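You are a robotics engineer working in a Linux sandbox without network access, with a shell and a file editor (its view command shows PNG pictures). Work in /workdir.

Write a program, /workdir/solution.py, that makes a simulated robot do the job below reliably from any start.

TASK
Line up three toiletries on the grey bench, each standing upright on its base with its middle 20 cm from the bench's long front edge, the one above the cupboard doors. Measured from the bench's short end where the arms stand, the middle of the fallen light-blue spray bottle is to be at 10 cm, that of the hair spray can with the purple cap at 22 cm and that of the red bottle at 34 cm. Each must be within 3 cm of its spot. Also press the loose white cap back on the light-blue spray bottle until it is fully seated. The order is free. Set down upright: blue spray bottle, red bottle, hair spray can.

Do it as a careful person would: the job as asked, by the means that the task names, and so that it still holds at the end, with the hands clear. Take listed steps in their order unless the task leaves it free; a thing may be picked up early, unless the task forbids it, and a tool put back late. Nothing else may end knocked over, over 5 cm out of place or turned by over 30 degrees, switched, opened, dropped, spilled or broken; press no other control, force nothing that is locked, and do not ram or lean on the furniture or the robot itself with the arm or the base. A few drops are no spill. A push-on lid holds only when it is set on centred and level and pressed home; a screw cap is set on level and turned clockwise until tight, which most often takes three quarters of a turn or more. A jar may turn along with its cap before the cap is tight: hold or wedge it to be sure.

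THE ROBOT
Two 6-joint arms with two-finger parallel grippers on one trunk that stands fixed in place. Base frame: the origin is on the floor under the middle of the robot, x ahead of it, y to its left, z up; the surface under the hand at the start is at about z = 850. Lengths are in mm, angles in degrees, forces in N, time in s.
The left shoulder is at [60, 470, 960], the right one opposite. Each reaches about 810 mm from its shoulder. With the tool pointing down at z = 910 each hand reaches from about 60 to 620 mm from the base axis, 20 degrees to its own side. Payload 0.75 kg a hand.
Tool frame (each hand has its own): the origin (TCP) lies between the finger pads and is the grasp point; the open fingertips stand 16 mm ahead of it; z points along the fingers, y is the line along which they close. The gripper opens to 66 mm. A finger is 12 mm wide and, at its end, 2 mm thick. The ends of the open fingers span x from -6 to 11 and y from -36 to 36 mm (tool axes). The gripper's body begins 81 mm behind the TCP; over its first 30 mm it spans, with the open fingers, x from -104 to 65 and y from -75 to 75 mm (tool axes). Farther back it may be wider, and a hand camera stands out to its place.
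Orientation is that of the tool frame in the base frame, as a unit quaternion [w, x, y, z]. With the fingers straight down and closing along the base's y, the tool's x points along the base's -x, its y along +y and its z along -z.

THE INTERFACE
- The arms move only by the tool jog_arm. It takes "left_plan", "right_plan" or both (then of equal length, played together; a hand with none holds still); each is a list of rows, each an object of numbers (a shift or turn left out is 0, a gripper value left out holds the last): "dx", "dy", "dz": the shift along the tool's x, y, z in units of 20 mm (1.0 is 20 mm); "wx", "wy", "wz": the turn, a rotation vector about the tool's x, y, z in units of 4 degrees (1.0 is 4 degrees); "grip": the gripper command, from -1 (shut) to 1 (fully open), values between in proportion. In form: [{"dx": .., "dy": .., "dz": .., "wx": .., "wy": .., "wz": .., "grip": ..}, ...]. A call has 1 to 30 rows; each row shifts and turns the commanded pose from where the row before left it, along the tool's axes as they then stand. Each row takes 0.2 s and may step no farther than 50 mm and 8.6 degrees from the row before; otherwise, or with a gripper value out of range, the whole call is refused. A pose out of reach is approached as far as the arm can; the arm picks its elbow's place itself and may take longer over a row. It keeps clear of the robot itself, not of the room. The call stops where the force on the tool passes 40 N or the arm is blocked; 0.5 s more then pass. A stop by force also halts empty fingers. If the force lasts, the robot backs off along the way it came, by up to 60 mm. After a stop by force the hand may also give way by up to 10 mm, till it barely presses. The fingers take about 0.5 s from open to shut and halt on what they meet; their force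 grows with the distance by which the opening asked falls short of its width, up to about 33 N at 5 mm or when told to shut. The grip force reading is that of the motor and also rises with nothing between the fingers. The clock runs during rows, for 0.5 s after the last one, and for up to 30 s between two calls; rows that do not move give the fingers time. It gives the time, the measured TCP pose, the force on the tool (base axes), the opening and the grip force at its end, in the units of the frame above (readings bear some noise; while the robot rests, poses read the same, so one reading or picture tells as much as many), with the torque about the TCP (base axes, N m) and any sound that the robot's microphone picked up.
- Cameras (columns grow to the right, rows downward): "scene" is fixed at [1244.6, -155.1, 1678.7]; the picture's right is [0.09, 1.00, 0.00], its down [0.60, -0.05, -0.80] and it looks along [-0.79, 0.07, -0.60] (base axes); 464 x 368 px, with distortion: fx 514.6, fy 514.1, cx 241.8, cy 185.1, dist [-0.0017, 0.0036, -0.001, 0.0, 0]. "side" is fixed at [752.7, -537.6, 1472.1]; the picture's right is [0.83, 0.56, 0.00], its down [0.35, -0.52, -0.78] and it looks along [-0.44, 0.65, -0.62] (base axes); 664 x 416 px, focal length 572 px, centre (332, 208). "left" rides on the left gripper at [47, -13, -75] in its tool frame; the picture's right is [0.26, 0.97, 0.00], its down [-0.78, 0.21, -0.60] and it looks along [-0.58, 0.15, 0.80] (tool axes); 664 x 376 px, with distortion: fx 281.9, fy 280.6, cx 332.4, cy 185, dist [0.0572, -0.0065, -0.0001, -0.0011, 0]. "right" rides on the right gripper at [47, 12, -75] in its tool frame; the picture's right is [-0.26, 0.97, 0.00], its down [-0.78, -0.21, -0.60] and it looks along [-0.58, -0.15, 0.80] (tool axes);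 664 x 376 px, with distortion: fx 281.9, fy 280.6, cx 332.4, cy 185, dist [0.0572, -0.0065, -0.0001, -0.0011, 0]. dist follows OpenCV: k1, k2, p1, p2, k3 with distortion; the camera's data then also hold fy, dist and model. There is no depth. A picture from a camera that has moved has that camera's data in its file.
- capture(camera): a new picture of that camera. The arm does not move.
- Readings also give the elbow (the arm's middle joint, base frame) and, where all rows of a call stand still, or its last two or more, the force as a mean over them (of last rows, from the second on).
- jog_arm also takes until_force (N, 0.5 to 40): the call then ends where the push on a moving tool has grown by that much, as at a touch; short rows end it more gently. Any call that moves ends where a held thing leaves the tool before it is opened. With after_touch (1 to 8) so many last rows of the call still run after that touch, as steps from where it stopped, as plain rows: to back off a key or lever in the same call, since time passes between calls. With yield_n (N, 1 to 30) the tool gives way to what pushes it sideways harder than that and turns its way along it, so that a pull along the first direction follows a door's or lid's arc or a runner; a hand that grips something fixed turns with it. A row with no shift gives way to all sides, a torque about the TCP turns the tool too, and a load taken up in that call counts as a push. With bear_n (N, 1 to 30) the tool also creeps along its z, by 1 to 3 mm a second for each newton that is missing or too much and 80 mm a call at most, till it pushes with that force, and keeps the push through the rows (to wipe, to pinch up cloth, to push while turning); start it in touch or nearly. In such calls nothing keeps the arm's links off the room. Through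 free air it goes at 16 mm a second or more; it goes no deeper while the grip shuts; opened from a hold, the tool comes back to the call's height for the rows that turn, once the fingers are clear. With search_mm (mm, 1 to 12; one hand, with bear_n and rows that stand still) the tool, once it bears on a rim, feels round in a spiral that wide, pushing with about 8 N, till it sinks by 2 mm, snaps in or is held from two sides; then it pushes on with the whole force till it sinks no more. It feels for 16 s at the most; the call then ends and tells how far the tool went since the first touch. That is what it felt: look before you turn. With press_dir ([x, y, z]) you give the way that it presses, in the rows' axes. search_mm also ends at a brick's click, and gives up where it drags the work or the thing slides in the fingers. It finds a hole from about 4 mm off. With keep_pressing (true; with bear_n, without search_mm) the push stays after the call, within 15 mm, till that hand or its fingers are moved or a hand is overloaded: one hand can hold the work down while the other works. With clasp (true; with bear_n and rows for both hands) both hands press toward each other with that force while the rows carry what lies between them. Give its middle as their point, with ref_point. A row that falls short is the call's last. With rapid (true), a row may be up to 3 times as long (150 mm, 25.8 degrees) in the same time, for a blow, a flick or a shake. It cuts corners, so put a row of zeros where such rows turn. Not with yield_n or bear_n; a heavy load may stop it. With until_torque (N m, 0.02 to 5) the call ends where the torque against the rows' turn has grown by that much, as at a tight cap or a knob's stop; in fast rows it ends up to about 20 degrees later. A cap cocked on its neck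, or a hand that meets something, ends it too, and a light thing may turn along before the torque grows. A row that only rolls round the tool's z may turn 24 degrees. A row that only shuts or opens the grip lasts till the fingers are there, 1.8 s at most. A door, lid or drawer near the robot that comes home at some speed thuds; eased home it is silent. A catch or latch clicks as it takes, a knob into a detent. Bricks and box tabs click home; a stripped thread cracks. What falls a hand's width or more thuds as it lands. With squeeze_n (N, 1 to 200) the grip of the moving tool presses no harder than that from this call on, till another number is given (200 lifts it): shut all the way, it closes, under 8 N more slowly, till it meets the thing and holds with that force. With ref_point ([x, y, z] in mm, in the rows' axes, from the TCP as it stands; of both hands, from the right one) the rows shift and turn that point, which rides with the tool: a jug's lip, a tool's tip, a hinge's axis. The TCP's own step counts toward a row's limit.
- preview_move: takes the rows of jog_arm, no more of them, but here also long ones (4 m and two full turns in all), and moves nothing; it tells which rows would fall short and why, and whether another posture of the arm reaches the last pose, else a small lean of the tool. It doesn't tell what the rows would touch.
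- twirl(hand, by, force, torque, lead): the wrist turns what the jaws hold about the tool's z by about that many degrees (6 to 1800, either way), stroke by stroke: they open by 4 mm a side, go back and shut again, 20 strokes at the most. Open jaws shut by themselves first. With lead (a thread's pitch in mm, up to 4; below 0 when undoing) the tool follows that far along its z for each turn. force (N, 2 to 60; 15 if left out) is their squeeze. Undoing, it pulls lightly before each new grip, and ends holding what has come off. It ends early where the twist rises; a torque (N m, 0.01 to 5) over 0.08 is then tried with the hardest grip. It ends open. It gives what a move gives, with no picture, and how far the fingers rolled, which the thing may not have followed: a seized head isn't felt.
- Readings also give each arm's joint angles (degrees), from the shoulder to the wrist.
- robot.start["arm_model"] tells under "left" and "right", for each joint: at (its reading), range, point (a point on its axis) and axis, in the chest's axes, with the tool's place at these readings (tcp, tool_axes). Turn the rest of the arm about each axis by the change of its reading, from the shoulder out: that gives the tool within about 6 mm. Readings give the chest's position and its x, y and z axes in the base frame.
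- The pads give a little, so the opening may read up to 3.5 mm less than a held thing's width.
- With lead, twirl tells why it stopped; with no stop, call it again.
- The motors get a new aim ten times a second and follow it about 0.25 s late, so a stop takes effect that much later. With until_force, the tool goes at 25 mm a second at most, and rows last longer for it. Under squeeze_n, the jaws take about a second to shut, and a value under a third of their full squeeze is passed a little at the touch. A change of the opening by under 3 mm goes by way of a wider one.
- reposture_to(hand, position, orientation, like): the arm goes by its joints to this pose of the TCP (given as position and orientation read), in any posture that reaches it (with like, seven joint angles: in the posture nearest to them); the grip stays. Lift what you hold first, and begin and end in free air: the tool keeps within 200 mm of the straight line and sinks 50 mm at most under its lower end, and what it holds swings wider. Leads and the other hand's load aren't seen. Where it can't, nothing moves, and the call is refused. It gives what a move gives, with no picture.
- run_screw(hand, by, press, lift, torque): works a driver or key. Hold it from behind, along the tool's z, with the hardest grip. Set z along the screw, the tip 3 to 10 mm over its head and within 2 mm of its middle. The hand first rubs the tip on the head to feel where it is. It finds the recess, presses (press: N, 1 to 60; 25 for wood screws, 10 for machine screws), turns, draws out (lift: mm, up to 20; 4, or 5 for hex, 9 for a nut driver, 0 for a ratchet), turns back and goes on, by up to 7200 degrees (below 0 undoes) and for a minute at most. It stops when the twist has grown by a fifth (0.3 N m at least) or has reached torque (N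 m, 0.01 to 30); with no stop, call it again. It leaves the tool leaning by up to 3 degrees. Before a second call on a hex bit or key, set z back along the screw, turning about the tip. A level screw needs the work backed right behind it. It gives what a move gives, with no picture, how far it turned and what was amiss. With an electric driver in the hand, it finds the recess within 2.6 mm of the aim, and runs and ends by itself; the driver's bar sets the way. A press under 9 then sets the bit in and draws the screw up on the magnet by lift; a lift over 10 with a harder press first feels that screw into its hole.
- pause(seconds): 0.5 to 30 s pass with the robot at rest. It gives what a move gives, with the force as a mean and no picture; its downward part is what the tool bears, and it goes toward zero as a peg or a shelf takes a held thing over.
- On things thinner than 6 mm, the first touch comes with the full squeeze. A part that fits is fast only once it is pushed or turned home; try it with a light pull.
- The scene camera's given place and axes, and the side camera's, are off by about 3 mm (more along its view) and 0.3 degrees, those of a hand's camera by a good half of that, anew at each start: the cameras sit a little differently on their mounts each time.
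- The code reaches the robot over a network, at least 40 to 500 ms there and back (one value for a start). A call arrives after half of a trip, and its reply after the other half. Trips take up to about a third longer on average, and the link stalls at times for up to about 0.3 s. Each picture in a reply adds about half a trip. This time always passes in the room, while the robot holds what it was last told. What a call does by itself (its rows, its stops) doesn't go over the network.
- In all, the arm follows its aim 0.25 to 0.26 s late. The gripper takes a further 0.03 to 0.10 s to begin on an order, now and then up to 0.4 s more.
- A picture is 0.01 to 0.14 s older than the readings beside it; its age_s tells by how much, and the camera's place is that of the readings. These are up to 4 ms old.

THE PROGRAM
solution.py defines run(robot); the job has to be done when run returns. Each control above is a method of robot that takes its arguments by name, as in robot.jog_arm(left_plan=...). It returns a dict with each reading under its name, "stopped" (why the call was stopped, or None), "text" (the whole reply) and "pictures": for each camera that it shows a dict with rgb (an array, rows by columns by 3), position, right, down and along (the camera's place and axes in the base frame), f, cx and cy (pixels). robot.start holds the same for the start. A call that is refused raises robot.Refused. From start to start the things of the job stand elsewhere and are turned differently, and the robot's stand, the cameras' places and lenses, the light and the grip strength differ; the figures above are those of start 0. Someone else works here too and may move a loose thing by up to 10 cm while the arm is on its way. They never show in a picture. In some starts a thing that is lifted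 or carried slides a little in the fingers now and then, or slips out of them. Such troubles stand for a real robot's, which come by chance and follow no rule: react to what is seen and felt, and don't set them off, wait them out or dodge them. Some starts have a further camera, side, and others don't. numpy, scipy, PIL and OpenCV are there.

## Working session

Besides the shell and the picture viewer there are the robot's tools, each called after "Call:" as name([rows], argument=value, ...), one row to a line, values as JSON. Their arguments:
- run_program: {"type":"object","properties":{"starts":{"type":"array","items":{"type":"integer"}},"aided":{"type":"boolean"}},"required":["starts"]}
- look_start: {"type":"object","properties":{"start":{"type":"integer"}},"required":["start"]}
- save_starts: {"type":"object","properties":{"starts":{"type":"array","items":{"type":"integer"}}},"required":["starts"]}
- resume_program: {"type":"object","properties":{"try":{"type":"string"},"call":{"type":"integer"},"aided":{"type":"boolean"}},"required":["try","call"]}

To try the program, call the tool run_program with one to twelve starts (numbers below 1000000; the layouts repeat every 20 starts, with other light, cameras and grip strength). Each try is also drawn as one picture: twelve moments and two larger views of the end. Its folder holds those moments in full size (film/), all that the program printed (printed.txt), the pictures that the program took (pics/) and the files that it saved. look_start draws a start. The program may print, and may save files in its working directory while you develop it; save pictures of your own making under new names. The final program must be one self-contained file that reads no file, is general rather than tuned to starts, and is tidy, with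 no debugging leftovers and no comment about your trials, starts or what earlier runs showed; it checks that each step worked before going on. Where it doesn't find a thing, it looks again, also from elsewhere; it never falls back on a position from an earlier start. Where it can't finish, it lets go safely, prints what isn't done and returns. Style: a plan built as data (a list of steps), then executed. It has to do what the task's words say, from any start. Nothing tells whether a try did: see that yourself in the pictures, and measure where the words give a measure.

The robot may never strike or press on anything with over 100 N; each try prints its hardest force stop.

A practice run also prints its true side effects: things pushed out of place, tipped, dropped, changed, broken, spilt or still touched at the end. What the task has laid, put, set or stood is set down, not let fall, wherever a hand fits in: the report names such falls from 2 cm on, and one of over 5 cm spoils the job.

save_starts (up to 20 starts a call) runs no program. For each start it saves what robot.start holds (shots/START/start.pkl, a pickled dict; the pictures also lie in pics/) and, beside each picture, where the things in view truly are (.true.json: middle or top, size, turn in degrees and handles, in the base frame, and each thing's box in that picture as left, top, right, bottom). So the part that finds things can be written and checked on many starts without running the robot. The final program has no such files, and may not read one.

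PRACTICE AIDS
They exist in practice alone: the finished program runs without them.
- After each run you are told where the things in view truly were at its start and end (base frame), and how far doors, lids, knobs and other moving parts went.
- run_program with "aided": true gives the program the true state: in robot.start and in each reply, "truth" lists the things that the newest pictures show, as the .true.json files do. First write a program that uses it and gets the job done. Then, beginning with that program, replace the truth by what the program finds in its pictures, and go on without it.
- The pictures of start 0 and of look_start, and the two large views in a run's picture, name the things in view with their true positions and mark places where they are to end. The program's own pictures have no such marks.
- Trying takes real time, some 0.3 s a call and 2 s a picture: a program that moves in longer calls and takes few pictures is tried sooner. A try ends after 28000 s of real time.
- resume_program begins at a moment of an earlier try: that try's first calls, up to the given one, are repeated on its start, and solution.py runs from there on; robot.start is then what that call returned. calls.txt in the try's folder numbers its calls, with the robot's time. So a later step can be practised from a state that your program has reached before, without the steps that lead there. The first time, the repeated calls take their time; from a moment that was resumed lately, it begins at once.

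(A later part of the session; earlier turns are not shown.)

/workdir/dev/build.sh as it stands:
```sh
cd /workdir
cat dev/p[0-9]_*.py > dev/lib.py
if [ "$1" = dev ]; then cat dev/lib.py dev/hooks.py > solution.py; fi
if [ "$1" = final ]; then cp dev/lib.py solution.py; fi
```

```bash
cd /workdir && cat dev/p2_shapes.py dev/hooks.py dev/stats.py
```

```text
# ---------------------------------------------------------------- the things

class Shape:
    """A stack of rounded sections along z, with the colour of each band between them."""

    SIDES = 40

    def __init__(self, sections, power=2.0, creases=()):
        """sections: (z, half width, half depth, colour up to the next section)."""
        z, a, b, _ = zip(*sections)
        self.levels, self.wide, self.deep, self.power = np.array(z), np.array(a), np.array(b), power
        self.height, self.radius, self.thin = z[-1], max(a), max(b)
        self.round = power == 2.0
        rings, self.bands = [(0.0, 0.01, 0.01)], [sections[0][3]]
        for low, high in zip(sections, sections[1:]):
            count = math.ceil((high[0] - low[0]) / 6.0)
            rings += list(np.linspace(low[:3], high[:3], count, endpoint=False))
            self.bands += [low[3]] * count
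        rings = np.array(rings + [sections[-1][:3], (z[-1], 0.01, 0.01)])
        self.bands = np.array(self.bands + [sections[-1][3]])
        around = np.linspace(0, 2 * np.pi, self.SIDES, endpoint=False)
        c, s = np.cos(around), np.sin(around)
        scale = (np.abs(c) ** power + np.abs(s) ** power) ** (-1 / power)
        grid = np.stack([np.outer(rings[:, 1], c * scale), np.outer(rings[:, 2], s * scale),
                         np.outer(rings[:, 0], np.ones(self.SIDES))], axis=-1)
        following = np.roll(grid, -1, axis=1)
        self.hull = grid[np.r_[1:len(grid) - 2:3, -2], ::4].reshape(-1, 3)
        self.centres = ((grid[:-1] + grid[1:] + following[:-1] + following[1:]) / 4).reshape(-1, 3)
        self.normals = unit(np.cross(following[:-1] - grid[1:], following[1:] - grid[:-1])).reshape(-1, 3)
        face = np.arange(len(self.centres)).reshape(-1, self.SIDES)
        self.colours = np.repeat(self.bands, self.SIDES)
        self.starts = np.vstack([grid[1:-2].reshape(-1, 3), grid[1:-1].reshape(-1, 3)])
        self.ends = np.vstack([grid[2:-1].reshape(-1, 3), following[1:-1].reshape(-1, 3)])
        self.faces = np.array([np.concatenate([face[1:-1].ravel(), face[:-1].ravel()]),
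                               np.concatenate([np.roll(face, 1, axis=1)[1:-1].ravel(), face[1:].ravel()])])
        self.marked = np.isin(self.starts[:, 2], creases) & (self.starts[:, 2] == self.ends[:, 2])

    def outline(self, eye):
        """The edges that show from the eye: starts, ends, a point on the face each bounds, its colour."""
        facing = np.sum(self.normals * (eye - self.centres), axis=1) > 0
        first, second = facing[self.faces]
        shown = (first != second) | (self.marked & first & second)
        stronger = np.isin(self.colours[self.faces[0]], ("blue", "purple"))
        face = np.where(first & (stronger | ~second), self.faces[0], self.faces[1])[shown]
        inner = self.centres[face] - np.where((first != second)[shown, None], self.normals[face], 0.0)
        return self.starts[shown], self.ends[shown], inner, self.colours[face]

    def contains(self, points, margin):
        z = points[..., 2]
        a = np.interp(z, self.levels, self.wide) + margin
        b = np.interp(z, self.levels, self.deep) + margin
        inside = np.abs(points[..., 0] / a) ** self.power + np.abs(points[..., 1] / b) ** self.power < 1
        return inside & (z > -margin) & (z < self.height + margin)

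    def distance(self, points):
        """About how far the points (own axes) lie outside."""
        z = points[:, 2]
        flat = self.radius - self.thin
        side = np.hypot(np.maximum(np.abs(points[:, 0]) - flat, 0.0), points[:, 1]) - self.thin
        end = np.maximum(-z, z - self.height)
        return np.hypot(np.maximum(side, 0.0), np.maximum(end, 0.0)) + np.minimum(np.maximum(side, end), 0.0)


def turned_shape(sections, creases=()):
    return Shape([(z, r, r, colour) for z, r, colour in sections], creases=creases)


SPRAY = turned_shape([(0, 20.0, "white"), (2.5, 22.5, "white"), (7, 22.6, "blue"), (132.3, 22.6, "white"),
                      (136.6, 20.5, "white"), (141.6, 14.0, "white"), (142, 12.2, "white"), (161, 12.2, "white"),
                      (161.8, 11.3, "none"), (162, 3.0, "none"), (166.8, 3.0, "none"), (167, 7.6, "white"),
                      (181, 7.6, "white")], creases=(7, 132.3))
CAP = turned_shape([(0, 16.3, "white"), (49, 16.4, "bright")], creases=(49,))
CAP_SEAT = 142.5
CAPPED = turned_shape([(0, 20.0, "white"), (2.5, 22.5, "white"), (7, 22.6, "blue"), (132.3, 22.6, "white"),
                       (136.6, 20.5, "white"), (CAP_SEAT, 16.3, "white"), (CAP_SEAT + 49, 16.4, "bright")],
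                      creases=(7, 132.3))
CAN = turned_shape([(0, 22.0, "none"), (3, 23.0, "purple"), (12, 23.2, "print"), (108, 23.2, "purple"),
                    (118, 23.2, "none"), (123, 23.4, "purple"), (160, 23.2, "purple"),
                    (163.7, 21.8, "purple"), (165.2, 18.5, "purple")], creases=(123,))
RED = Shape([(0, 22.5, 11.5, "red"), (3, 24.7, 13.8, "red"), (10, 25.7, 15.0, "red"), (30, 26.8, 15.7, "red"),
             (60, 28.5, 16.3, "red"), (100, 30.7, 16.9, "red"), (124, 30.8, 17.2, "red"), (137, 28.8, 16.9, "red"),
             (150, 24.5, 15.7, "red"), (160, 23.8, 15.3, "red"), (172, 23.5, 15.2, "red"),
             (176, 21.3, 13.4, "gloss")], power=2.9, creases=(176,))


class Thing:
    """What is believed about one thing. Its pose has the origin at its base and z along its axis."""

    def __init__(self, name, shape, colour, band):
        self.name, self.shape, self.colour, self.band = name, shape, colour, band
        self.pose = None
        self.resting = True

    @property
    def axis(self):
        return self.pose[:3, 2]

    @property
    def upright(self):
        return self.axis[2] > 0.9

    @property
    def middle(self):
        return self.at(self.shape.height / 2)

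    def at(self, height):
        return self.pose[:3, 3] + height * self.axis

    def standing(self, x, y, yaw=0.0):
        return make_pose(about_z(yaw), (x, y, BENCH_Z))

    def lying(self, x, y, yaw):
        """Flat on the bench, with its middle over x, y and its top toward yaw."""
        axes = about_z(yaw) @ about_y(90.0) @ about_z(90.0)
        return make_pose(axes, np.array([x, y, BENCH_Z + self.shape.thin]) - self.shape.height / 2 * axes[:, 2])

    def copy_at(self, pose):
        other = Thing(self.name, self.shape, self.colour, self.band)
        other.pose, other.resting = pose, self.resting
        return other

    def distance(self, points):
        return self.shape.distance(apply(inverse(self.pose), points))

    def hides(self, eye, points, margin):
        local = inverse(self.pose)
        eye, points = apply(local, eye), apply(local, points)
        rays = unit(eye - points)
        nearest = np.sum(((0, 0, self.shape.height / 2) - points) * rays, axis=1)
        steps = nearest[:, None] + np.linspace(-0.55, 0.55, 45) * self.shape.height
        between = (steps > 2.0) & (steps < np.linalg.norm(eye - points, axis=1)[:, None])
        probes = points[:, None] + steps[..., None] * rays[:, None]
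        return (self.shape.contains(probes, margin) & between).any(axis=1)


def the_things():
    return {"red": Thing("red bottle", RED, "red", (10, 165)),
            "can": Thing("hair spray can", CAN, "purple", (127, 160)),
            "spray": Thing("blue spray bottle", SPRAY, "blue", (12, 128)),
            "cap": Thing("white cap", CAP, "bright", (49, 49))}




# ================================================================ DEV HOOKS
import re as _re, pickle as _pk, time as _tm, copy as _cp, traceback as _tb, sys as _sys
np.set_printoptions(precision=1, suppress=True, linewidth=200)
_TN={'spray':('face mist bottle','face mist spray button',81.0),'can':('hair spray can','lid',77.0),'red':('hair oil bottle','hair oil flip lid',81.5),'cap':('spray cap',None,24.5)}
class _Rec:
    def __init__(s,robot):
        s.r=robot;s.start=robot.start;s.Refused=robot.Refused;s.log=[];s.truth={};s.n=0;s.take(robot.start);s.snaps=[]
    def take(s,r):
        T=r.get('truth') or []
        if isinstance(T,dict): T=T.get('things',[])
        for k,(a,b,h) in _TN.items():
            A=[t for t in T if t['name']==a]
            if not A: continue
            c=np.array(A[0]['centre'],float);B=[np.array(t['centre'],float) for t in T if t['name']==b and np.linalg.norm(np.array(t['centre'])-c)<110]
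            s.truth[k]=dict(c=c,axis=unit(B[0]-c) if B else None,yaw=A[0]['yaw'],tilt=A[0]['tilt'],h=h,n=s.n)
    def __getattr__(s,name):
        def call(**kw):
            r=getattr(s.r,name)(**kw);s.n+=1
            if name=='capture': s.take(r)
            s.log.append((name,kw,r))
            if name!='capture':
                h='left' if 'left_plan' in kw or kw.get('hand')=='left' else 'right'
                extra=[l for l in r['text'].split('\n') if not l.startswith(('clock','left_','right_','chest','left joints','right joints','truth','stops so far'))]
                o={k:v for k,v in kw.items() if 'plan' not in k and k!='press_dir'}
                if name!='jog_arm': o={}
                if extra or o or "'grip': -1" in str(kw) or name!='jog_arm': _say('  call',s.n,name[:3],o,'pos',np.array(r[h+'_position']),'F',np.array(r[h+'_force']),'open',r[h+'_opening'],r[h+'_grip_force'],' / '.join(extra)[:300])
            return r
        return call
_LOG=[]
def _say(*a): _LOG.append(_re.sub(r'(?<=\S)  +',' ',' '.join(str(x) for x in a)).replace('[ ','['))
def _err(job,keys=None):
    out=''
    for k,t in job.things.items():
        T=job.robot.truth.get(k)
        if t.pose is None or T is None or (keys and k not in keys): continue
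        out+=' | %s %s'%(k,t.at(T['h'])-T['c'])
        if not (t.resting and t.upright): out+=' ax%s/%s t%s'%(np.degrees(t.axis).round(0),None if T['axis'] is None else np.degrees(T['axis']).round(0),T['tilt'])
        elif T['tilt']: out+=' TILT%s'%T['tilt']
        if k=='red': out+=' yaw%.0f'%((heading(t.pose[:3,0])-T['yaw']+90)%180-90)
    return out
def _wrap(name,brief=False):
    f=getattr(Job,name)
    def g(job,*a,**k):
        t0=_tm.process_time();n0=job.robot.n
        if not brief: _say('>',name,*[(x.thing,x.spot,x.yaw) for x in a if isinstance(x,Step)],'call',n0)
        else:
            st={h:{q:v for q,v in vars(m).items() if q not in('robot','kin','held')} for h,m in job.arms.items()}
            job.robot.snaps.append(_cp.deepcopy(dict(name=name,n=n0,arms=st,held={h:next((k for k,t in job.things.items() if t is m.held),None) for h,m in job.arms.items()},things={k:(t.pose,t.resting,t.shape is CAPPED) for k,t in job.things.items()},cams=job.camera_poses,args=[x.hand if isinstance(x,Arm) else next((k for k,t in job.things.items() if t is x),None) for x in a])))
        ret=None
        try:
            ret=f(job,*a,**k);return ret
        finally:
            if brief:
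                arm=next((x for x in a if isinstance(x,Arm)),None);th=next((x for x in a if isinstance(x,Thing)),None) or (arm and arm.held)
                keys=[k for k,t in job.things.items() if t is th]+(['spray'] if 'bottle' in name else [])
                _say(' ',name,n0,'' if ret is None or ret is True or (isinstance(ret,list) and not ret) else 'RET %s'%ret,'' if 'undist' in name else _err(job,keys),'' if arm is None else 'err %s'%arm.error,'' if arm is None or arm.held is None else 'inhand %s ax %s'%(arm.in_hand[:3,3],np.degrees(arm.in_hand[:3,2])))
                if 'find' in name: _say('    errs',{h:m.error for h,m in job.arms.items()},'bench',job.bench and (job.bench.pose[:2,3],round(heading(job.bench.pose[:3,0]),1)))
            elif name=='pick' and job.transfer: _say('  transfer',job.transfer.hand,'cost %.1f'%job.transfer.cost,'pitch %.0f h %.0f'%(-np.degrees(np.arcsin(job.transfer.grasp[2,2])),job.transfer.grasp[2,3]))
    setattr(Job,name,g)
for _n in ('pick','set_down','press_on','check_cap','check_stands','clear_hands','put_back'):
    if hasattr(Job,_n): _wrap(_n)
for _n in [n for n in vars(Job) if n.startswith(('sight','locate','find_things','check_undisturbed','measure','glance'))]: _wrap(_n,True)
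def _wrap_arm(name):
    f=getattr(Arm,name)
    def g(arm,tool,*a,**k):
        t0=_tm.process_time();n0=arm.robot.n
        try: return f(arm,tool,*a,**k)
        finally: _say('   ',name,n0+1,'+%d'%(arm.robot.n-n0),'miss',difference(arm.tool,tool),*(('%.1fs'%(_tm.process_time()-t0),'q',arm.posture.round(0)) if name=='travel' else ()))
    setattr(Arm,name,g)
_wrap_arm('travel');_wrap_arm('slide')
_run=run;_print=print
def print(*a): _say('PRINT',*a);_print(*a)
def run(robot):
    rec=_Rec(robot)
    try: _run(rec)
    except Exception:
        _say(_tb.format_exc());_print(_tb.format_exc()[-600:])
    open('log.txt','w').write('\n'.join(_LOG)+'\n')
    for name,kw,r in rec.log:
        for p in r.get('pictures',{}).values(): p['rgb']=cv2.imencode('.png',np.asarray(p['rgb']))[1]
    _pk.dump(dict(start=robot.start,log=rec.log,snaps=rec.snaps),open('rec.pkl','wb'))
import sys,re,glob
for d in sorted(sum((glob.glob(f'/workdir/runs/{p}*') for p in sys.argv[1:]),[]),key=lambda d:(d.split('/')[-1][:3],int(d.split('start')[1]))):
    L=open(d+'/log.txt').read().split('\n');out=d.split('/')[-1][4:]+':';step=None;tl=[]
    for l in L:
        m=re.match(r"> (\w+) \('(\w+)'",l)
        if m:
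            if step=='set_down': out+=' t'+','.join(tl)
            step=m[1];tl=[]
            if step=='pick': out+=' | '+m[2]
        m=re.search(r'transfer (\w)\w+ cost (\S+) pitch (\S+) h (\S+)',l)
        if m: out+=' %s%s/%s'%(m[1],m[3].replace('-0','0'),m[4])
        if 'sight_held' in l and step=='set_down':
            m=re.search(r'\| \w+ (\[.*?\]).* t(\d+)',l)
            if m: tl.append(m[2]+('!%.0f'%e if (e:=max(abs(float(x)) for x in m[1][1:-1].split()))>6 else ''))
        if 'bear_n' in l and step=='press_on': out+=' '+re.search(r"bear_n': (\d+)",l)[1]+('S' if 'snap' in l else '')
        if 'PRINT' in l and 'Done' not in l: out+=' <'+l[15:60]+'>'
        if re.search('leant|blocked|thud|stopped in',l) and 'held thing' not in l: out+=' {'+l[-70:]+'}'
    print(out)
```

```bash
cd /workdir && cat dev/p3_vision.py
```

```text
# ---------------------------------------------------------------- pictures

class View:
    """One picture, its camera, and the parts of the robot that may hide things in it."""

    def __init__(self, picture, robot_parts, tool=None):
        self.rgb = np.asarray(picture["rgb"], np.float32)[..., :3] / 255
        self.focal = np.array([picture["f"], picture.get("fy", picture["f"])])
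        self.centre = np.array([picture["cx"], picture["cy"]])
        self.distortion = np.array(picture.get("dist", np.zeros(5)), float)
        axes = np.column_stack([picture["right"], picture["down"], picture["along"]])
        self.given = make_pose(Rotation.from_matrix(axes).as_matrix(), picture["position"])
        self.expected = self.given.copy()
        self.pose = self.given.copy()
        self.robot_parts = robot_parts
        self.read_tool = tool
        self.doubt = np.array([0.3] * 3 + [3.5] * 3 if tool is None else [3.5] * 3 + [7.0] * 3)
        self.tolerance = 1.2 if tool is None else 2.0
        self.colours = self.sort_colours()

    def sort_colours(self):
        hue, saturation, value = cv2.split(cv2.cvtColor(cv2.GaussianBlur(self.rgb, (0, 0), 0.7), cv2.COLOR_RGB2HSV))

        def tint(middle, width, least, darkest):
            return (ramp(np.abs(wrap(hue - middle)), width + 8, width) * ramp(saturation, least, least + 0.13)
                    * ramp(value, darkest, 1.6 * darkest))

        white = ramp(saturation, 0.36, 0.24) * ramp(value, 0.12, 0.22)
        purple = tint(276, 16, 0.24, 0.07)
        red = tint(6, 12, 0.5, 0.09)
        return {"red": red, "purple": purple, "blue": tint(201, 9, 0.24, 0.22), "white": white,
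                "bright": white * value, "print": np.maximum(white, purple),
                "gloss": np.maximum(red, ramp(value, 0.55, 0.7))}

    @property
    def eye(self):
        return self.pose[:3, 3]

    @property
    def tool(self):
        """Where the hand that carries this camera truly is, as far as the fit tells."""
        return self.pose @ inverse(self.given) @ self.read_tool

    def project(self, points):
        """Pixels of the points; those behind the camera land far outside."""
        local = (points - self.eye) @ self.pose[:3, :3]
        depth = np.maximum(local[..., 2], 1e-3)
        x, y = np.clip(local[..., 0] / depth, -2, 2), np.clip(local[..., 1] / depth, -2, 2)
        k1, k2, p1, p2, k3 = self.distortion
        r2 = x * x + y * y
        radial = 1 + r2 * (k1 + r2 * (k2 + r2 * k3))
        bent = np.stack([x * radial + 2 * p1 * x * y + p2 * (r2 + 2 * x * x),
                         y * radial + p1 * (r2 + 2 * y * y) + 2 * p2 * x * y], axis=-1)
        return np.where(local[..., 2:] > 10.0, bent * self.focal + self.centre, -1e4)

    def frames(self, pixels, border=2.0):
        height, width = self.rgb.shape[:2]
        return np.all((pixels > border) & (pixels < (width - 1 - border, height - 1 - border)), axis=-1)

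    @staticmethod
    def sample(image, pixels):
        flat = pixels.reshape(-1, 2).astype(np.float32)
        rows = np.resize(flat, (len(flat) // 1024 + 1, 1024, 2))
        values = cv2.remap(image, rows, None, cv2.INTER_LINEAR, borderMode=cv2.BORDER_REPLICATE)
        return values.reshape((-1,) + image.shape[2:])[:len(flat)].reshape(pixels.shape[:-1] + image.shape[2:])

    def shows(self, points, things=(), skin=0.0):
        """Which points lie in the picture with neither the robot nor one of the things in front."""
        clear = self.frames(self.project(points))
        points = points + skin * unit(self.eye - points)
        for_robot = apply(self.expected @ inverse(self.pose), points)
        for pose, hull in self.robot_parts:
            local = inverse(pose)
            margin = 1.5 if gap(pose, self.expected)[0] < 120 else 5.0
            clear &= ~hull.hides(apply(local, self.expected[:3, 3]), apply(local, for_robot), margin)
        for thing in things:
            clear &= ~thing.hides(self.eye, points, 1.0)
        return clear


PALE = ("white", "print", "gloss")
Outline = namedtuple("Outline", "points pixels normals lengths colours")


def visible_outline(view, thing, others):
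    """Points on the thing's outline in the view, each with its outward direction in the picture."""
    starts, ends, inner, colours = thing.shape.outline(apply(inverse(thing.pose), view.eye))
    points = apply(thing.pose, (starts + ends) / 2)
    pixels = view.project(points)
    along = view.project(apply(thing.pose, ends)) - view.project(apply(thing.pose, starts))
    lengths = np.linalg.norm(along, axis=1)
    normals = unit(along[:, ::-1] * (1, -1))
    normals *= np.sign(np.sum(normals * (pixels - view.project(apply(thing.pose, inner))), axis=1))[:, None]
    keep = (colours != "none") & (lengths > 0.3) & (lengths < 200) & view.shows(points, others)
    keep &= ~thing.hides(view.eye, points, -0.8)
    return Outline(points[keep], pixels[keep], normals[keep], lengths[keep], colours[keep])


def edge_strength(view, outline, pixels):
    """How much the picture at the pixels (outline points first) looks like that part of the outline."""
    normals = outline.normals.reshape((-1,) + (1,) * (pixels.ndim - 2) + (2,))
    along = normals[..., ::-1] * (1, -1)
    inner, outer = (sum(view.sample(view.rgb, pixels + side * normals + t * along) for t in (-1.2, 0, 1.2)) / 3
                    for side in (-1.0, 1.0))
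    change = np.linalg.norm(inner - outer, axis=-1) / (0.1 + (inner + outer).mean(axis=-1) / 2)
    fitting = np.zeros(change.shape)
    sheen = np.clip(3.0 * view.focal[0] / np.linalg.norm(outline.points - view.eye, axis=1), 2.2, 9.0)
    for colour in set(outline.colours):
        mine = outline.colours == colour
        inside, outside, deeper = (view.sample(view.colours[colour], (pixels + side * normals)[mine])
                                   for side in (-2.2, 2.2, -sheen.reshape(normals.shape[:-1] + (1,))))
        if colour == "bright":
            fitting[mine] = ramp(inside - outside, 0.0, 0.08) * ramp(inside, 0.25, 0.4)
        elif colour in PALE:
            fitting[mine] = 0.6 * inside
        else:
            fitting[mine] = np.clip(1.5 * (np.maximum(inside, 0.4 * deeper) - outside), 0.0, 1.0)
    return change, fitting * view.frames(pixels)


def find_edges(view, outline, reach):
    """For each outline point the offset (px) to the likeliest edge, and the trust in it."""
    step = 0.5 if reach < 6 else 1.0
    offsets = np.arange(-reach - step, reach + 1.5 * step, step)
    change, fitting = edge_strength(view, outline, outline.pixels[:, None] + offsets[:, None] * outline.normals[:, None])
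    before, here, after = change[:, :-2], change[:, 1:-1], change[:, 2:]
    trust = ramp(here, 0.04, 0.25) * fitting[:, 1:-1] * ((here >= before) & (here > after))
    best = np.argmax(trust * (1 + here) * np.exp(-(offsets[1:-1] / reach) ** 2), axis=1)
    at = np.arange(len(best)), best
    fine = 0.5 * (before[at] - after[at]) / np.minimum(before[at] - 2 * here[at] + after[at], -1e-6)
    return offsets[1:-1][best] + step * np.clip(fine, -0.5, 0.5), trust[at]


def support(view, thing, others):
    """The share of the visible outline that lies on an edge, and that outline's length in pixels."""
    outline = visible_outline(view, thing, others)
    if len(outline.points) < 6:
        return 0.0, 0.0
    offsets, trust = find_edges(view, outline, 3.0)
    weights = outline.lengths * np.where(np.isin(outline.colours, PALE), 0.4, 1.0)
    hits = ramp(trust, 0.05, 0.4) * np.exp(-(offsets / view.tolerance) ** 2)
    return float(hits @ weights / weights.sum()), float(outline.lengths.sum())


def overall_support(views, thing, others):
    shares, lengths = np.array([support(view, thing, others) for view in views]).T
    weights = np.minimum(lengths, 150.0)
    return float(shares @ weights / max(weights.sum(), 40.0))


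RESTING_DOUBT = np.array([0.02, 0.02, 40.0, 30.0, 30.0, 0.5])
LOOSE_DOUBT = np.array([8.0, 8.0, 8.0, 12.0, 12.0, 12.0])


def fit(views, things, others=(), reaches=(8, 6, 4, 3, 2.5), doubts=None, cameras=True):
    """Move the things, and the cameras within their doubt, until the outlines lie on the edges."""
    bodies = list(things) + list(views)
    pivots = [np.array([0, 0, t.shape.height / 2]) for t in things] + [np.zeros(3)] * len(views)
    priors = [t.pose.copy() for t in things] + [v.expected if cameras else v.pose.copy() for v in views]
    doubts = list(doubts or [RESTING_DOUBT if t.resting else LOOSE_DOUBT for t in things])
    doubts += [v.doubt if cameras else np.full(6, 1e-3) for v in views]
    stiffness = np.concatenate(doubts) ** -2.0
    for reach in reaches:
        centres = [apply(body.pose, pivot) for body, pivot in zip(bodies, pivots)]
        rows, offsets, weights = [], [], []
        for v, view in enumerate(views, len(things)):
            for t, thing in enumerate(things):
                outline = visible_outline(view, thing, [o for o in (*things, *others) if o is not thing])
                if len(outline.points) < 6:
                    continue
                offset, trust = find_edges(view, outline, reach)
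                slope = np.sum((view.project(outline.points[:, None] + 0.1 * np.eye(3)) - outline.pixels[:, None])
                               * outline.normals[:, None], axis=-1) / 0.1
                row = np.zeros((len(slope), 6 * len(bodies)))
                for index, sign in ((t, 1), (v, -1)):
                    lever = np.radians(np.cross(outline.points - centres[index], slope))
                    row[:, 6 * index:6 * index + 6] = sign * np.hstack([lever, slope])
                rows.append(row)
                offsets.append(offset)
                weights.append(trust * outline.lengths * min(0.25, 80.0 / outline.lengths.sum()))
        if not rows:
            return
        rows, offsets, weights = np.vstack(rows), np.concatenate(offsets), np.concatenate(weights)
        drift = np.concatenate([np.r_[rotation_vector(body.pose[:3, :3] @ prior[:3, :3].T), centre - apply(prior, pivot)]
                                for body, prior, pivot, centre in zip(bodies, priors, pivots, centres)])
        step = np.zeros(len(drift))
        for scale in (reach, reach / 2, reach / 3, reach / 4, reach / 4):
            robust = weights / (1 + ((offsets - rows @ step) / scale) ** 2) ** 2 / max(1.0, reach / 4) ** 2
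            step = np.linalg.solve(rows.T @ (robust[:, None] * rows) + np.diag(stiffness),
                                   rows.T @ (robust * offsets) - stiffness * drift)
        for body, centre, change in zip(bodies, centres, step.reshape(-1, 6)):
            body.pose = shifted(turned(body.pose, rotation(change[:3]), centre), change[3:])


def picture_shifts(view, things, others, span, count=1):
    """The best shifts (px) of the things' outlines over the picture, each with its score."""
    stride = max(1.5, span / 18.0)
    line = np.arange(-span, span + 0.1, stride)
    shifts = np.stack(np.meshgrid(line, line), axis=-1)
    scores = np.zeros(shifts.shape[:2])
    for thing in things:
        outline = visible_outline(view, thing, [o for o in (*things, *others) if o is not thing])
        if len(outline.points) < 6:
            continue
        outline = Outline(*(field[::math.ceil(len(outline.points) / 70)] for field in outline))
        change, fitting = edge_strength(view, outline, outline.pixels[:, None, None] + shifts)
        scores += np.tensordot(np.minimum(outline.lengths, 8.0), ramp(change, 0.04, 0.25) * fitting, 1)
    scores = cv2.GaussianBlur(scores, (0, 0), 0.9) * np.exp(-0.4 * np.sum(shifts ** 2, axis=-1) / span ** 2)
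    peaks = scores >= cv2.dilate(scores, np.ones((5, 5)))
    return shifts[peaks][np.argsort(-scores[peaks])[:count]]


def swing_camera(view, shift):
    """Turn the camera so that what it sees moves by the shift (px)."""
    turn = turn_between(unit(np.r_[shift / view.focal, 1.0]), UP)
    view.pose = view.pose @ make_pose(turn, np.zeros(3))


# ---------------------------------------------------------------- finding things

SEARCH_X, SEARCH_Y = (200.0, 800.0), (-400.0, 220.0)


def colour_scores(view, thing, origins, axes):
    """For each pose (base point and axis): the thing's colour on its band, less that beside it."""
    low, high = thing.band
    image = view.colours[thing.colour]
    on_axis = origins[:, None] + np.linspace(low, high, 6 if high > low else 1)[:, None] * axes[:, None]
    rays = unit(on_axis[:, :1] - view.eye)
    across = unit(np.cross(rays, axes[:, None]))
    if high > low:
        inner = np.concatenate([on_axis + s * 0.6 * thing.shape.thin * across for s in (-1, 0, 1)], axis=1)
        beyond = origins[:, None] + np.array([[-28.0], [thing.shape.height + 28.0]]) * axes[:, None]
        outer = np.concatenate([on_axis + s * (thing.shape.radius + 9) * across for s in (-1, 1)] + [beyond] * 2, axis=1)
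    else:
        ahead = np.cross(axes[:, None], across)
        around = np.radians(np.arange(0, 360, 40))[:, None]
        ring = np.cos(around) * across + np.sin(around) * ahead
        inner, outer = on_axis + 0.65 * thing.shape.radius * ring, on_axis + 1.45 * thing.shape.radius * ring
    inside, outside = (view.sample(image, view.project(points)) for points in (inner, outer))
    if high > low:
        scores = inside.mean(axis=1) - 0.7 * outside.mean(axis=1)
    else:
        scores = 3.0 * (inside.min(axis=1) - np.sort(outside, axis=1)[:, -3:].mean(axis=1))
    return scores * view.frames(view.project(on_axis.mean(axis=1)))


def candidate_poses(views, thing, count):
    """The likeliest ways for the thing to stand or lie on the bench, from its colour alone."""
    found = []
    for yaws, stride in (([None], 4.0), (np.arange(0, 360, 15), 8.0)):
        x, y = (v.ravel() for v in np.meshgrid(np.arange(*SEARCH_X, stride), np.arange(*SEARCH_Y, stride)))
        scores = []
        for yaw in yaws:
            base = thing.standing(0, 0) if yaw is None else thing.lying(0, 0, yaw)
            origins = np.column_stack([x, y, np.zeros(len(x))]) + base[:3, 3]
            total = np.zeros(len(x))
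            for view in views:
                spot = view.project(origins + np.mean(thing.band) * base[:3, 2])
                near = view.sample(cv2.dilate(view.colours[thing.colour], np.ones((5, 5))), spot) > 0.3
                if near.any():
                    axes = np.tile(base[:3, 2], (near.sum(), 1))
                    total[near] += np.maximum(colour_scores(view, thing, origins[near], axes), 0.0)
            scores.append(total)
        scores = np.array(scores)
        for _ in range(count):
            turn, place = np.unravel_index(np.argmax(scores), scores.shape)
            if scores[turn, place] < 0.15:
                break
            if yaws[0] is None:
                poses = [thing.standing(x[place], y[place], yaw) for yaw in ([0] if thing.shape.round else range(0, 180, 30))]
            else:
                poses = [thing.lying(x[place], y[place], yaws[turn] + flip) for flip in (0, 180)]
            found += [(scores[turn, place], pose) for pose in poses]
            scores[:, np.hypot(x - x[place], y - y[place]) < 30] = 0.0
    best = max((score for score, _ in found), default=0.0)
    return [pose for score, pose in found if score > (0.25 if thing.colour == "bright" else 0.6) * best]


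def wrong_end(views, thing, others):
    """For the spray bottle: toward 1 where the white neck shows beyond its base, 0 where at its top."""
    if thing.colour != "blue":
        return 0.0
    contrast = []
    for heights in ((150, 158, 174), (-12, -20, -34)):
        neck = np.array([thing.at(height) for height in heights])
        found = []
        for view in views:
            across = 24.0 * unit(np.cross(neck - view.eye, thing.axis))
            middle, left, right = (view.sample(view.colours["bright"], view.project(neck + s * across))
                                   for s in (0, 1, -1))
            found += list((middle - np.maximum(left, right))[view.shows(neck, [thing, *others], skin=14.0)])
        contrast.append(np.mean(found) if found else 0.05)
    return float(ramp(contrast[0] - contrast[1], 0.15, -0.15))


def search(views, thing, others):
    """Look for a thing all over the bench. Gives its pose and the support for it."""
    best = None, 0.0
    before = [view.pose.copy() for view in views]
    believed = [thing.pose] if thing.pose is not None and thing.resting else []
    for pose in believed + candidate_poses(views, thing, 4 if thing.colour == "bright" else 2):
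        trial = thing.copy_at(pose)
        trial.resting = True
        fit(views, [trial], others, reaches=(7, 5, 4, 3, 2.5, 2.5))
        quality = overall_support(views, trial, others) - (0.0 if trial.upright else 0.04)
        quality -= 0.25 * wrong_end(views, trial, others)
        free = all(other.distance(np.array([trial.middle]))[0] > trial.shape.thin / 2 for other in others)
        if free and quality > best[1]:
            best = trial.pose, quality
        for view, camera in zip(views, before):
            view.pose = camera.copy()
    return best


def follow_in_hand_view(view, things, others=()):
    """Settle a hand camera's true pose on things whose places are about known; the first one counts most."""
    poses = [thing.pose.copy() for thing in things]
    doubts = [np.array([0.02, 0.02, 0.1 if t.shape.round and t.upright else 4.0, 2.5, 2.5, 0.5]) for t in things]
    view.pose = view.expected.copy()
    span = 12.0 + 10.0 * view.doubt[0]
    starts = list(picture_shifts(view, things[:1], [*things[1:], *others], span, 2)) + [np.zeros(2)]
    if len(things) > 1:
        starts += list(picture_shifts(view, things, others, span))
    best = -1.0, view.expected.copy(), poses
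    for shift in starts:
        view.pose = view.expected.copy()
        swing_camera(view, shift)
        for thing, pose in zip(things, poses):
            thing.pose = pose.copy()
        fit([view], things, others, reaches=(14, 10, 8, 6, 4, 3, 2.5), doubts=doubts)
        found = [support(view, t, [o for o in (*things, *others) if o is not t]) for t in things]
        score = sum(share * min(length, 250.0) * (1.0 if i else 3.0) for i, (share, length) in enumerate(found))
        if score > best[0]:
            best = score, view.pose.copy(), [thing.pose.copy() for thing in things]
    view.pose = best[1]
    for thing, pose in zip(things, best[2]):
        thing.pose = pose


def follow_held(views, thing, others, doubt, span):
    """Refine the pose of a held thing, which may have slid in the fingers; the cameras are taken as they stand."""
    start, best = thing.pose.copy(), (-1.0, thing.pose.copy())
    starts = [-share * thing.shape.height * thing.axis for share in (0.0, 0.07, 0.14, 0.21)]
    for view in views:
        scale = np.linalg.norm(thing.middle - view.eye) / view.focal[0]
        starts += [view.pose[:3, :2] @ shift * scale for shift in picture_shifts(view, [thing], others, span / scale)]
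    for shift in starts:
        thing.pose = shifted(start, shift)
        near = views[0].read_tool is not None
        fit(views, [thing], others, reaches=(16, 12, 9, 6, 4, 3, 3) if near else (6, 5, 4, 3, 2.5),
            doubts=[doubt], cameras=False)
        quality = overall_support(views, thing, others)
        if quality > best[0]:
            best = quality, thing.pose.copy()
    thing.pose = best[1]
    return best[0]


# ---------------------------------------------------------------- the bench

def tints(colours):
    return colours / (colours.sum(axis=-1, keepdims=True) + 0.02)


def first_edge(view, things, origin, outward, along, stretch):
    """Going outward from origin past all the things, the first long straight edge: (distance, slant)."""
    outermost = max((end - origin) @ outward for t in things for end in (t.at(0.0), t.at(t.shape.height)))
    lengthwise, across = np.arange(*stretch, 5.0), outermost + np.arange(-24.0, 300.0, 1.0)
    points = origin + lengthwise[:, None, None] * along + across[:, None] * outward
    colours = cv2.blur(view.sample(view.rgb, view.project(points)), (3, 1))
    shown = view.shows(points[:, ::6].reshape(-1, 3), things).reshape(len(lengthwise), -1)
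    shown = cv2.erode(np.repeat(shown, 6, axis=1).astype(np.uint8), np.ones((1, 13))) > 0
    if shown[:, :30].sum() < 100:
        return None
    grey = np.median(tints(colours[:, :30][shown[:, :30]]), axis=0)
    inner, outer = np.roll(colours, 3, axis=1), np.roll(colours, -3, axis=1)
    shown &= np.linalg.norm(tints(np.roll(colours, 10, axis=1)) - grey, axis=-1) < 0.06
    change = np.where(shown, np.linalg.norm(inner - outer, axis=-1) / (inner.mean(axis=-1) + 0.05), np.nan)
    slants, lows, means = np.arange(-5.0, 5.1, 0.5), [], []
    for slant in slants:
        offsets = np.round(lengthwise * math.tan(math.radians(slant))).astype(int)
        lined = np.sort([np.roll(row, -offset) for row, offset in zip(change, offsets)], axis=0)
        counts = np.isfinite(lined).sum(axis=0)
        lows.append(np.where(counts >= 20, lined[(0.3 * counts).astype(int), np.arange(len(across))], 0.0))
        means.append(np.nansum(np.sqrt(lined), axis=0) / np.maximum(counts, 20) / (1 + (slant / 12.0) ** 2))
    strong = np.flatnonzero(np.max(lows, axis=0)[30:-30] > 0.14) + 30
    if not len(strong):
        return None
    nearby = np.array(means)[:, strong[0]:strong[0] + 12]
    turn, step = np.unravel_index(np.argmax(nearby), nearby.shape)
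    return across[strong[0] + step], slants[turn]


class Bench:
    """The bench top: its front corner at the arms' end, and the other things that lie on it."""

    WORK_DEPTH = 470.0
    CELL = 4.0
    CLUTTER_HEIGHT = 35.0

    def __init__(self, corner, yaw):
        self.pose = make_pose(about_z(yaw) @ np.diag([1.0, -1.0, 1.0]), (*corner, BENCH_Z))
        self.clutter_distance = np.full((1, 1), 1e3)

    def spot(self, from_end, from_front):
        return apply(self.pose, (from_end, from_front, 0.0))

    def measure(self, points):
        """Distances from the short end and from the front edge, and the height above the top."""
        return apply(inverse(self.pose), points)

    def find_clutter(self, views, things):
        """Mark the coloured patches in the working strip that belong to none of the known things."""
        ends, fronts = np.meshgrid(np.arange(0, 640, self.CELL), np.arange(0, self.WORK_DEPTH, self.CELL), indexing="ij")
        points = apply(self.pose, np.stack([ends, fronts, np.full(ends.shape, 15.0)], axis=-1)).reshape(-1, 3)
        seen, plain = np.zeros(len(points), bool), np.zeros(len(points), bool)
        for view in views:
            shown = view.shows(points, things)
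            if shown.sum() < 500:
                continue
            tint = tints(view.sample(cv2.GaussianBlur(view.rgb, (0, 0), 1.0), view.project(points)))
            seen |= shown
            plain |= shown & (np.linalg.norm(tint - np.median(tint[shown], axis=0), axis=1) < 0.06)
        taken = seen & ~plain & (fronts.ravel() > 25) & (ends.ravel() > 20)
        for thing in things:
            taken &= thing.distance(points) > 6.0
        taken = cv2.morphologyEx(taken.reshape(ends.shape).astype(np.uint8), cv2.MORPH_OPEN, np.ones((4, 4)))
        self.clutter_distance = np.minimum(cv2.distanceTransform(1 - taken, cv2.DIST_L2, 5), 250.0) * self.CELL

    def distance(self, points):
        """How far the points keep from the clutter and from the back of the bench, where tall things stand."""
        end, front, height = self.measure(points).T
        rows, columns = self.clutter_distance.shape
        beside = self.clutter_distance[np.clip(end / self.CELL, 0, rows - 1).astype(int),
                                       np.clip(front / self.CELL, 0, columns - 1).astype(int)]
        clutter = np.hypot(beside, np.maximum(height - self.CLUTTER_HEIGHT, 0.0)) + 4.0
        back = np.maximum(np.maximum(self.WORK_DEPTH + 20.0 - front, -20.0 - end), height - 280.0)
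        return np.minimum(clutter, back)


def agreed_edge(edges):
    """The middle one of the views' findings (the inner one of two), with the slant of those near it."""
    edges = np.array(sorted(edge for edge in edges if edge)).reshape(-1, 2)
    if not len(edges):
        return None
    return np.median(edges[np.abs(edges[:, 0] - edges[(len(edges) - 1) // 2, 0]) < 8], axis=0)


def find_bench(views, things):
    """The bench from its front edge and its short end, or None if they don't show."""
    origin = np.append(np.mean([thing.middle[:2] for thing in things], axis=0), BENCH_Z)
    x, y = np.eye(3)[:2]
    front = agreed_edge(first_edge(view, things, origin, y, x, (-80, 320)) for view in views)
    if front is None:
        return None
    end = agreed_edge(first_edge(view, things, origin, -x, y, (front[0] - 380, front[0] - 10)) for view in views)
    if end is None:
        return None
    yaw = (front[1] + end[1]) / 2
    return Bench((origin + about_z(yaw) @ (-end[0], front[0], 0.0))[:2], yaw)
```

```bash
cd /workdir && bash dev/build.sh dev && python -c "import solution" && ls runs | tail -30
```

```text
002_start0
003_start0
004_start0
005_start1
005_start13
005_start5
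005_start6
006_start13
006_start2
006_start3
006_start4
006_start5
006_start6
007_start10
007_start11
007_start12
007_start14
007_start15
007_start16
007_start17
007_start18
007_start19
007_start7
007_start8
007_start9
```

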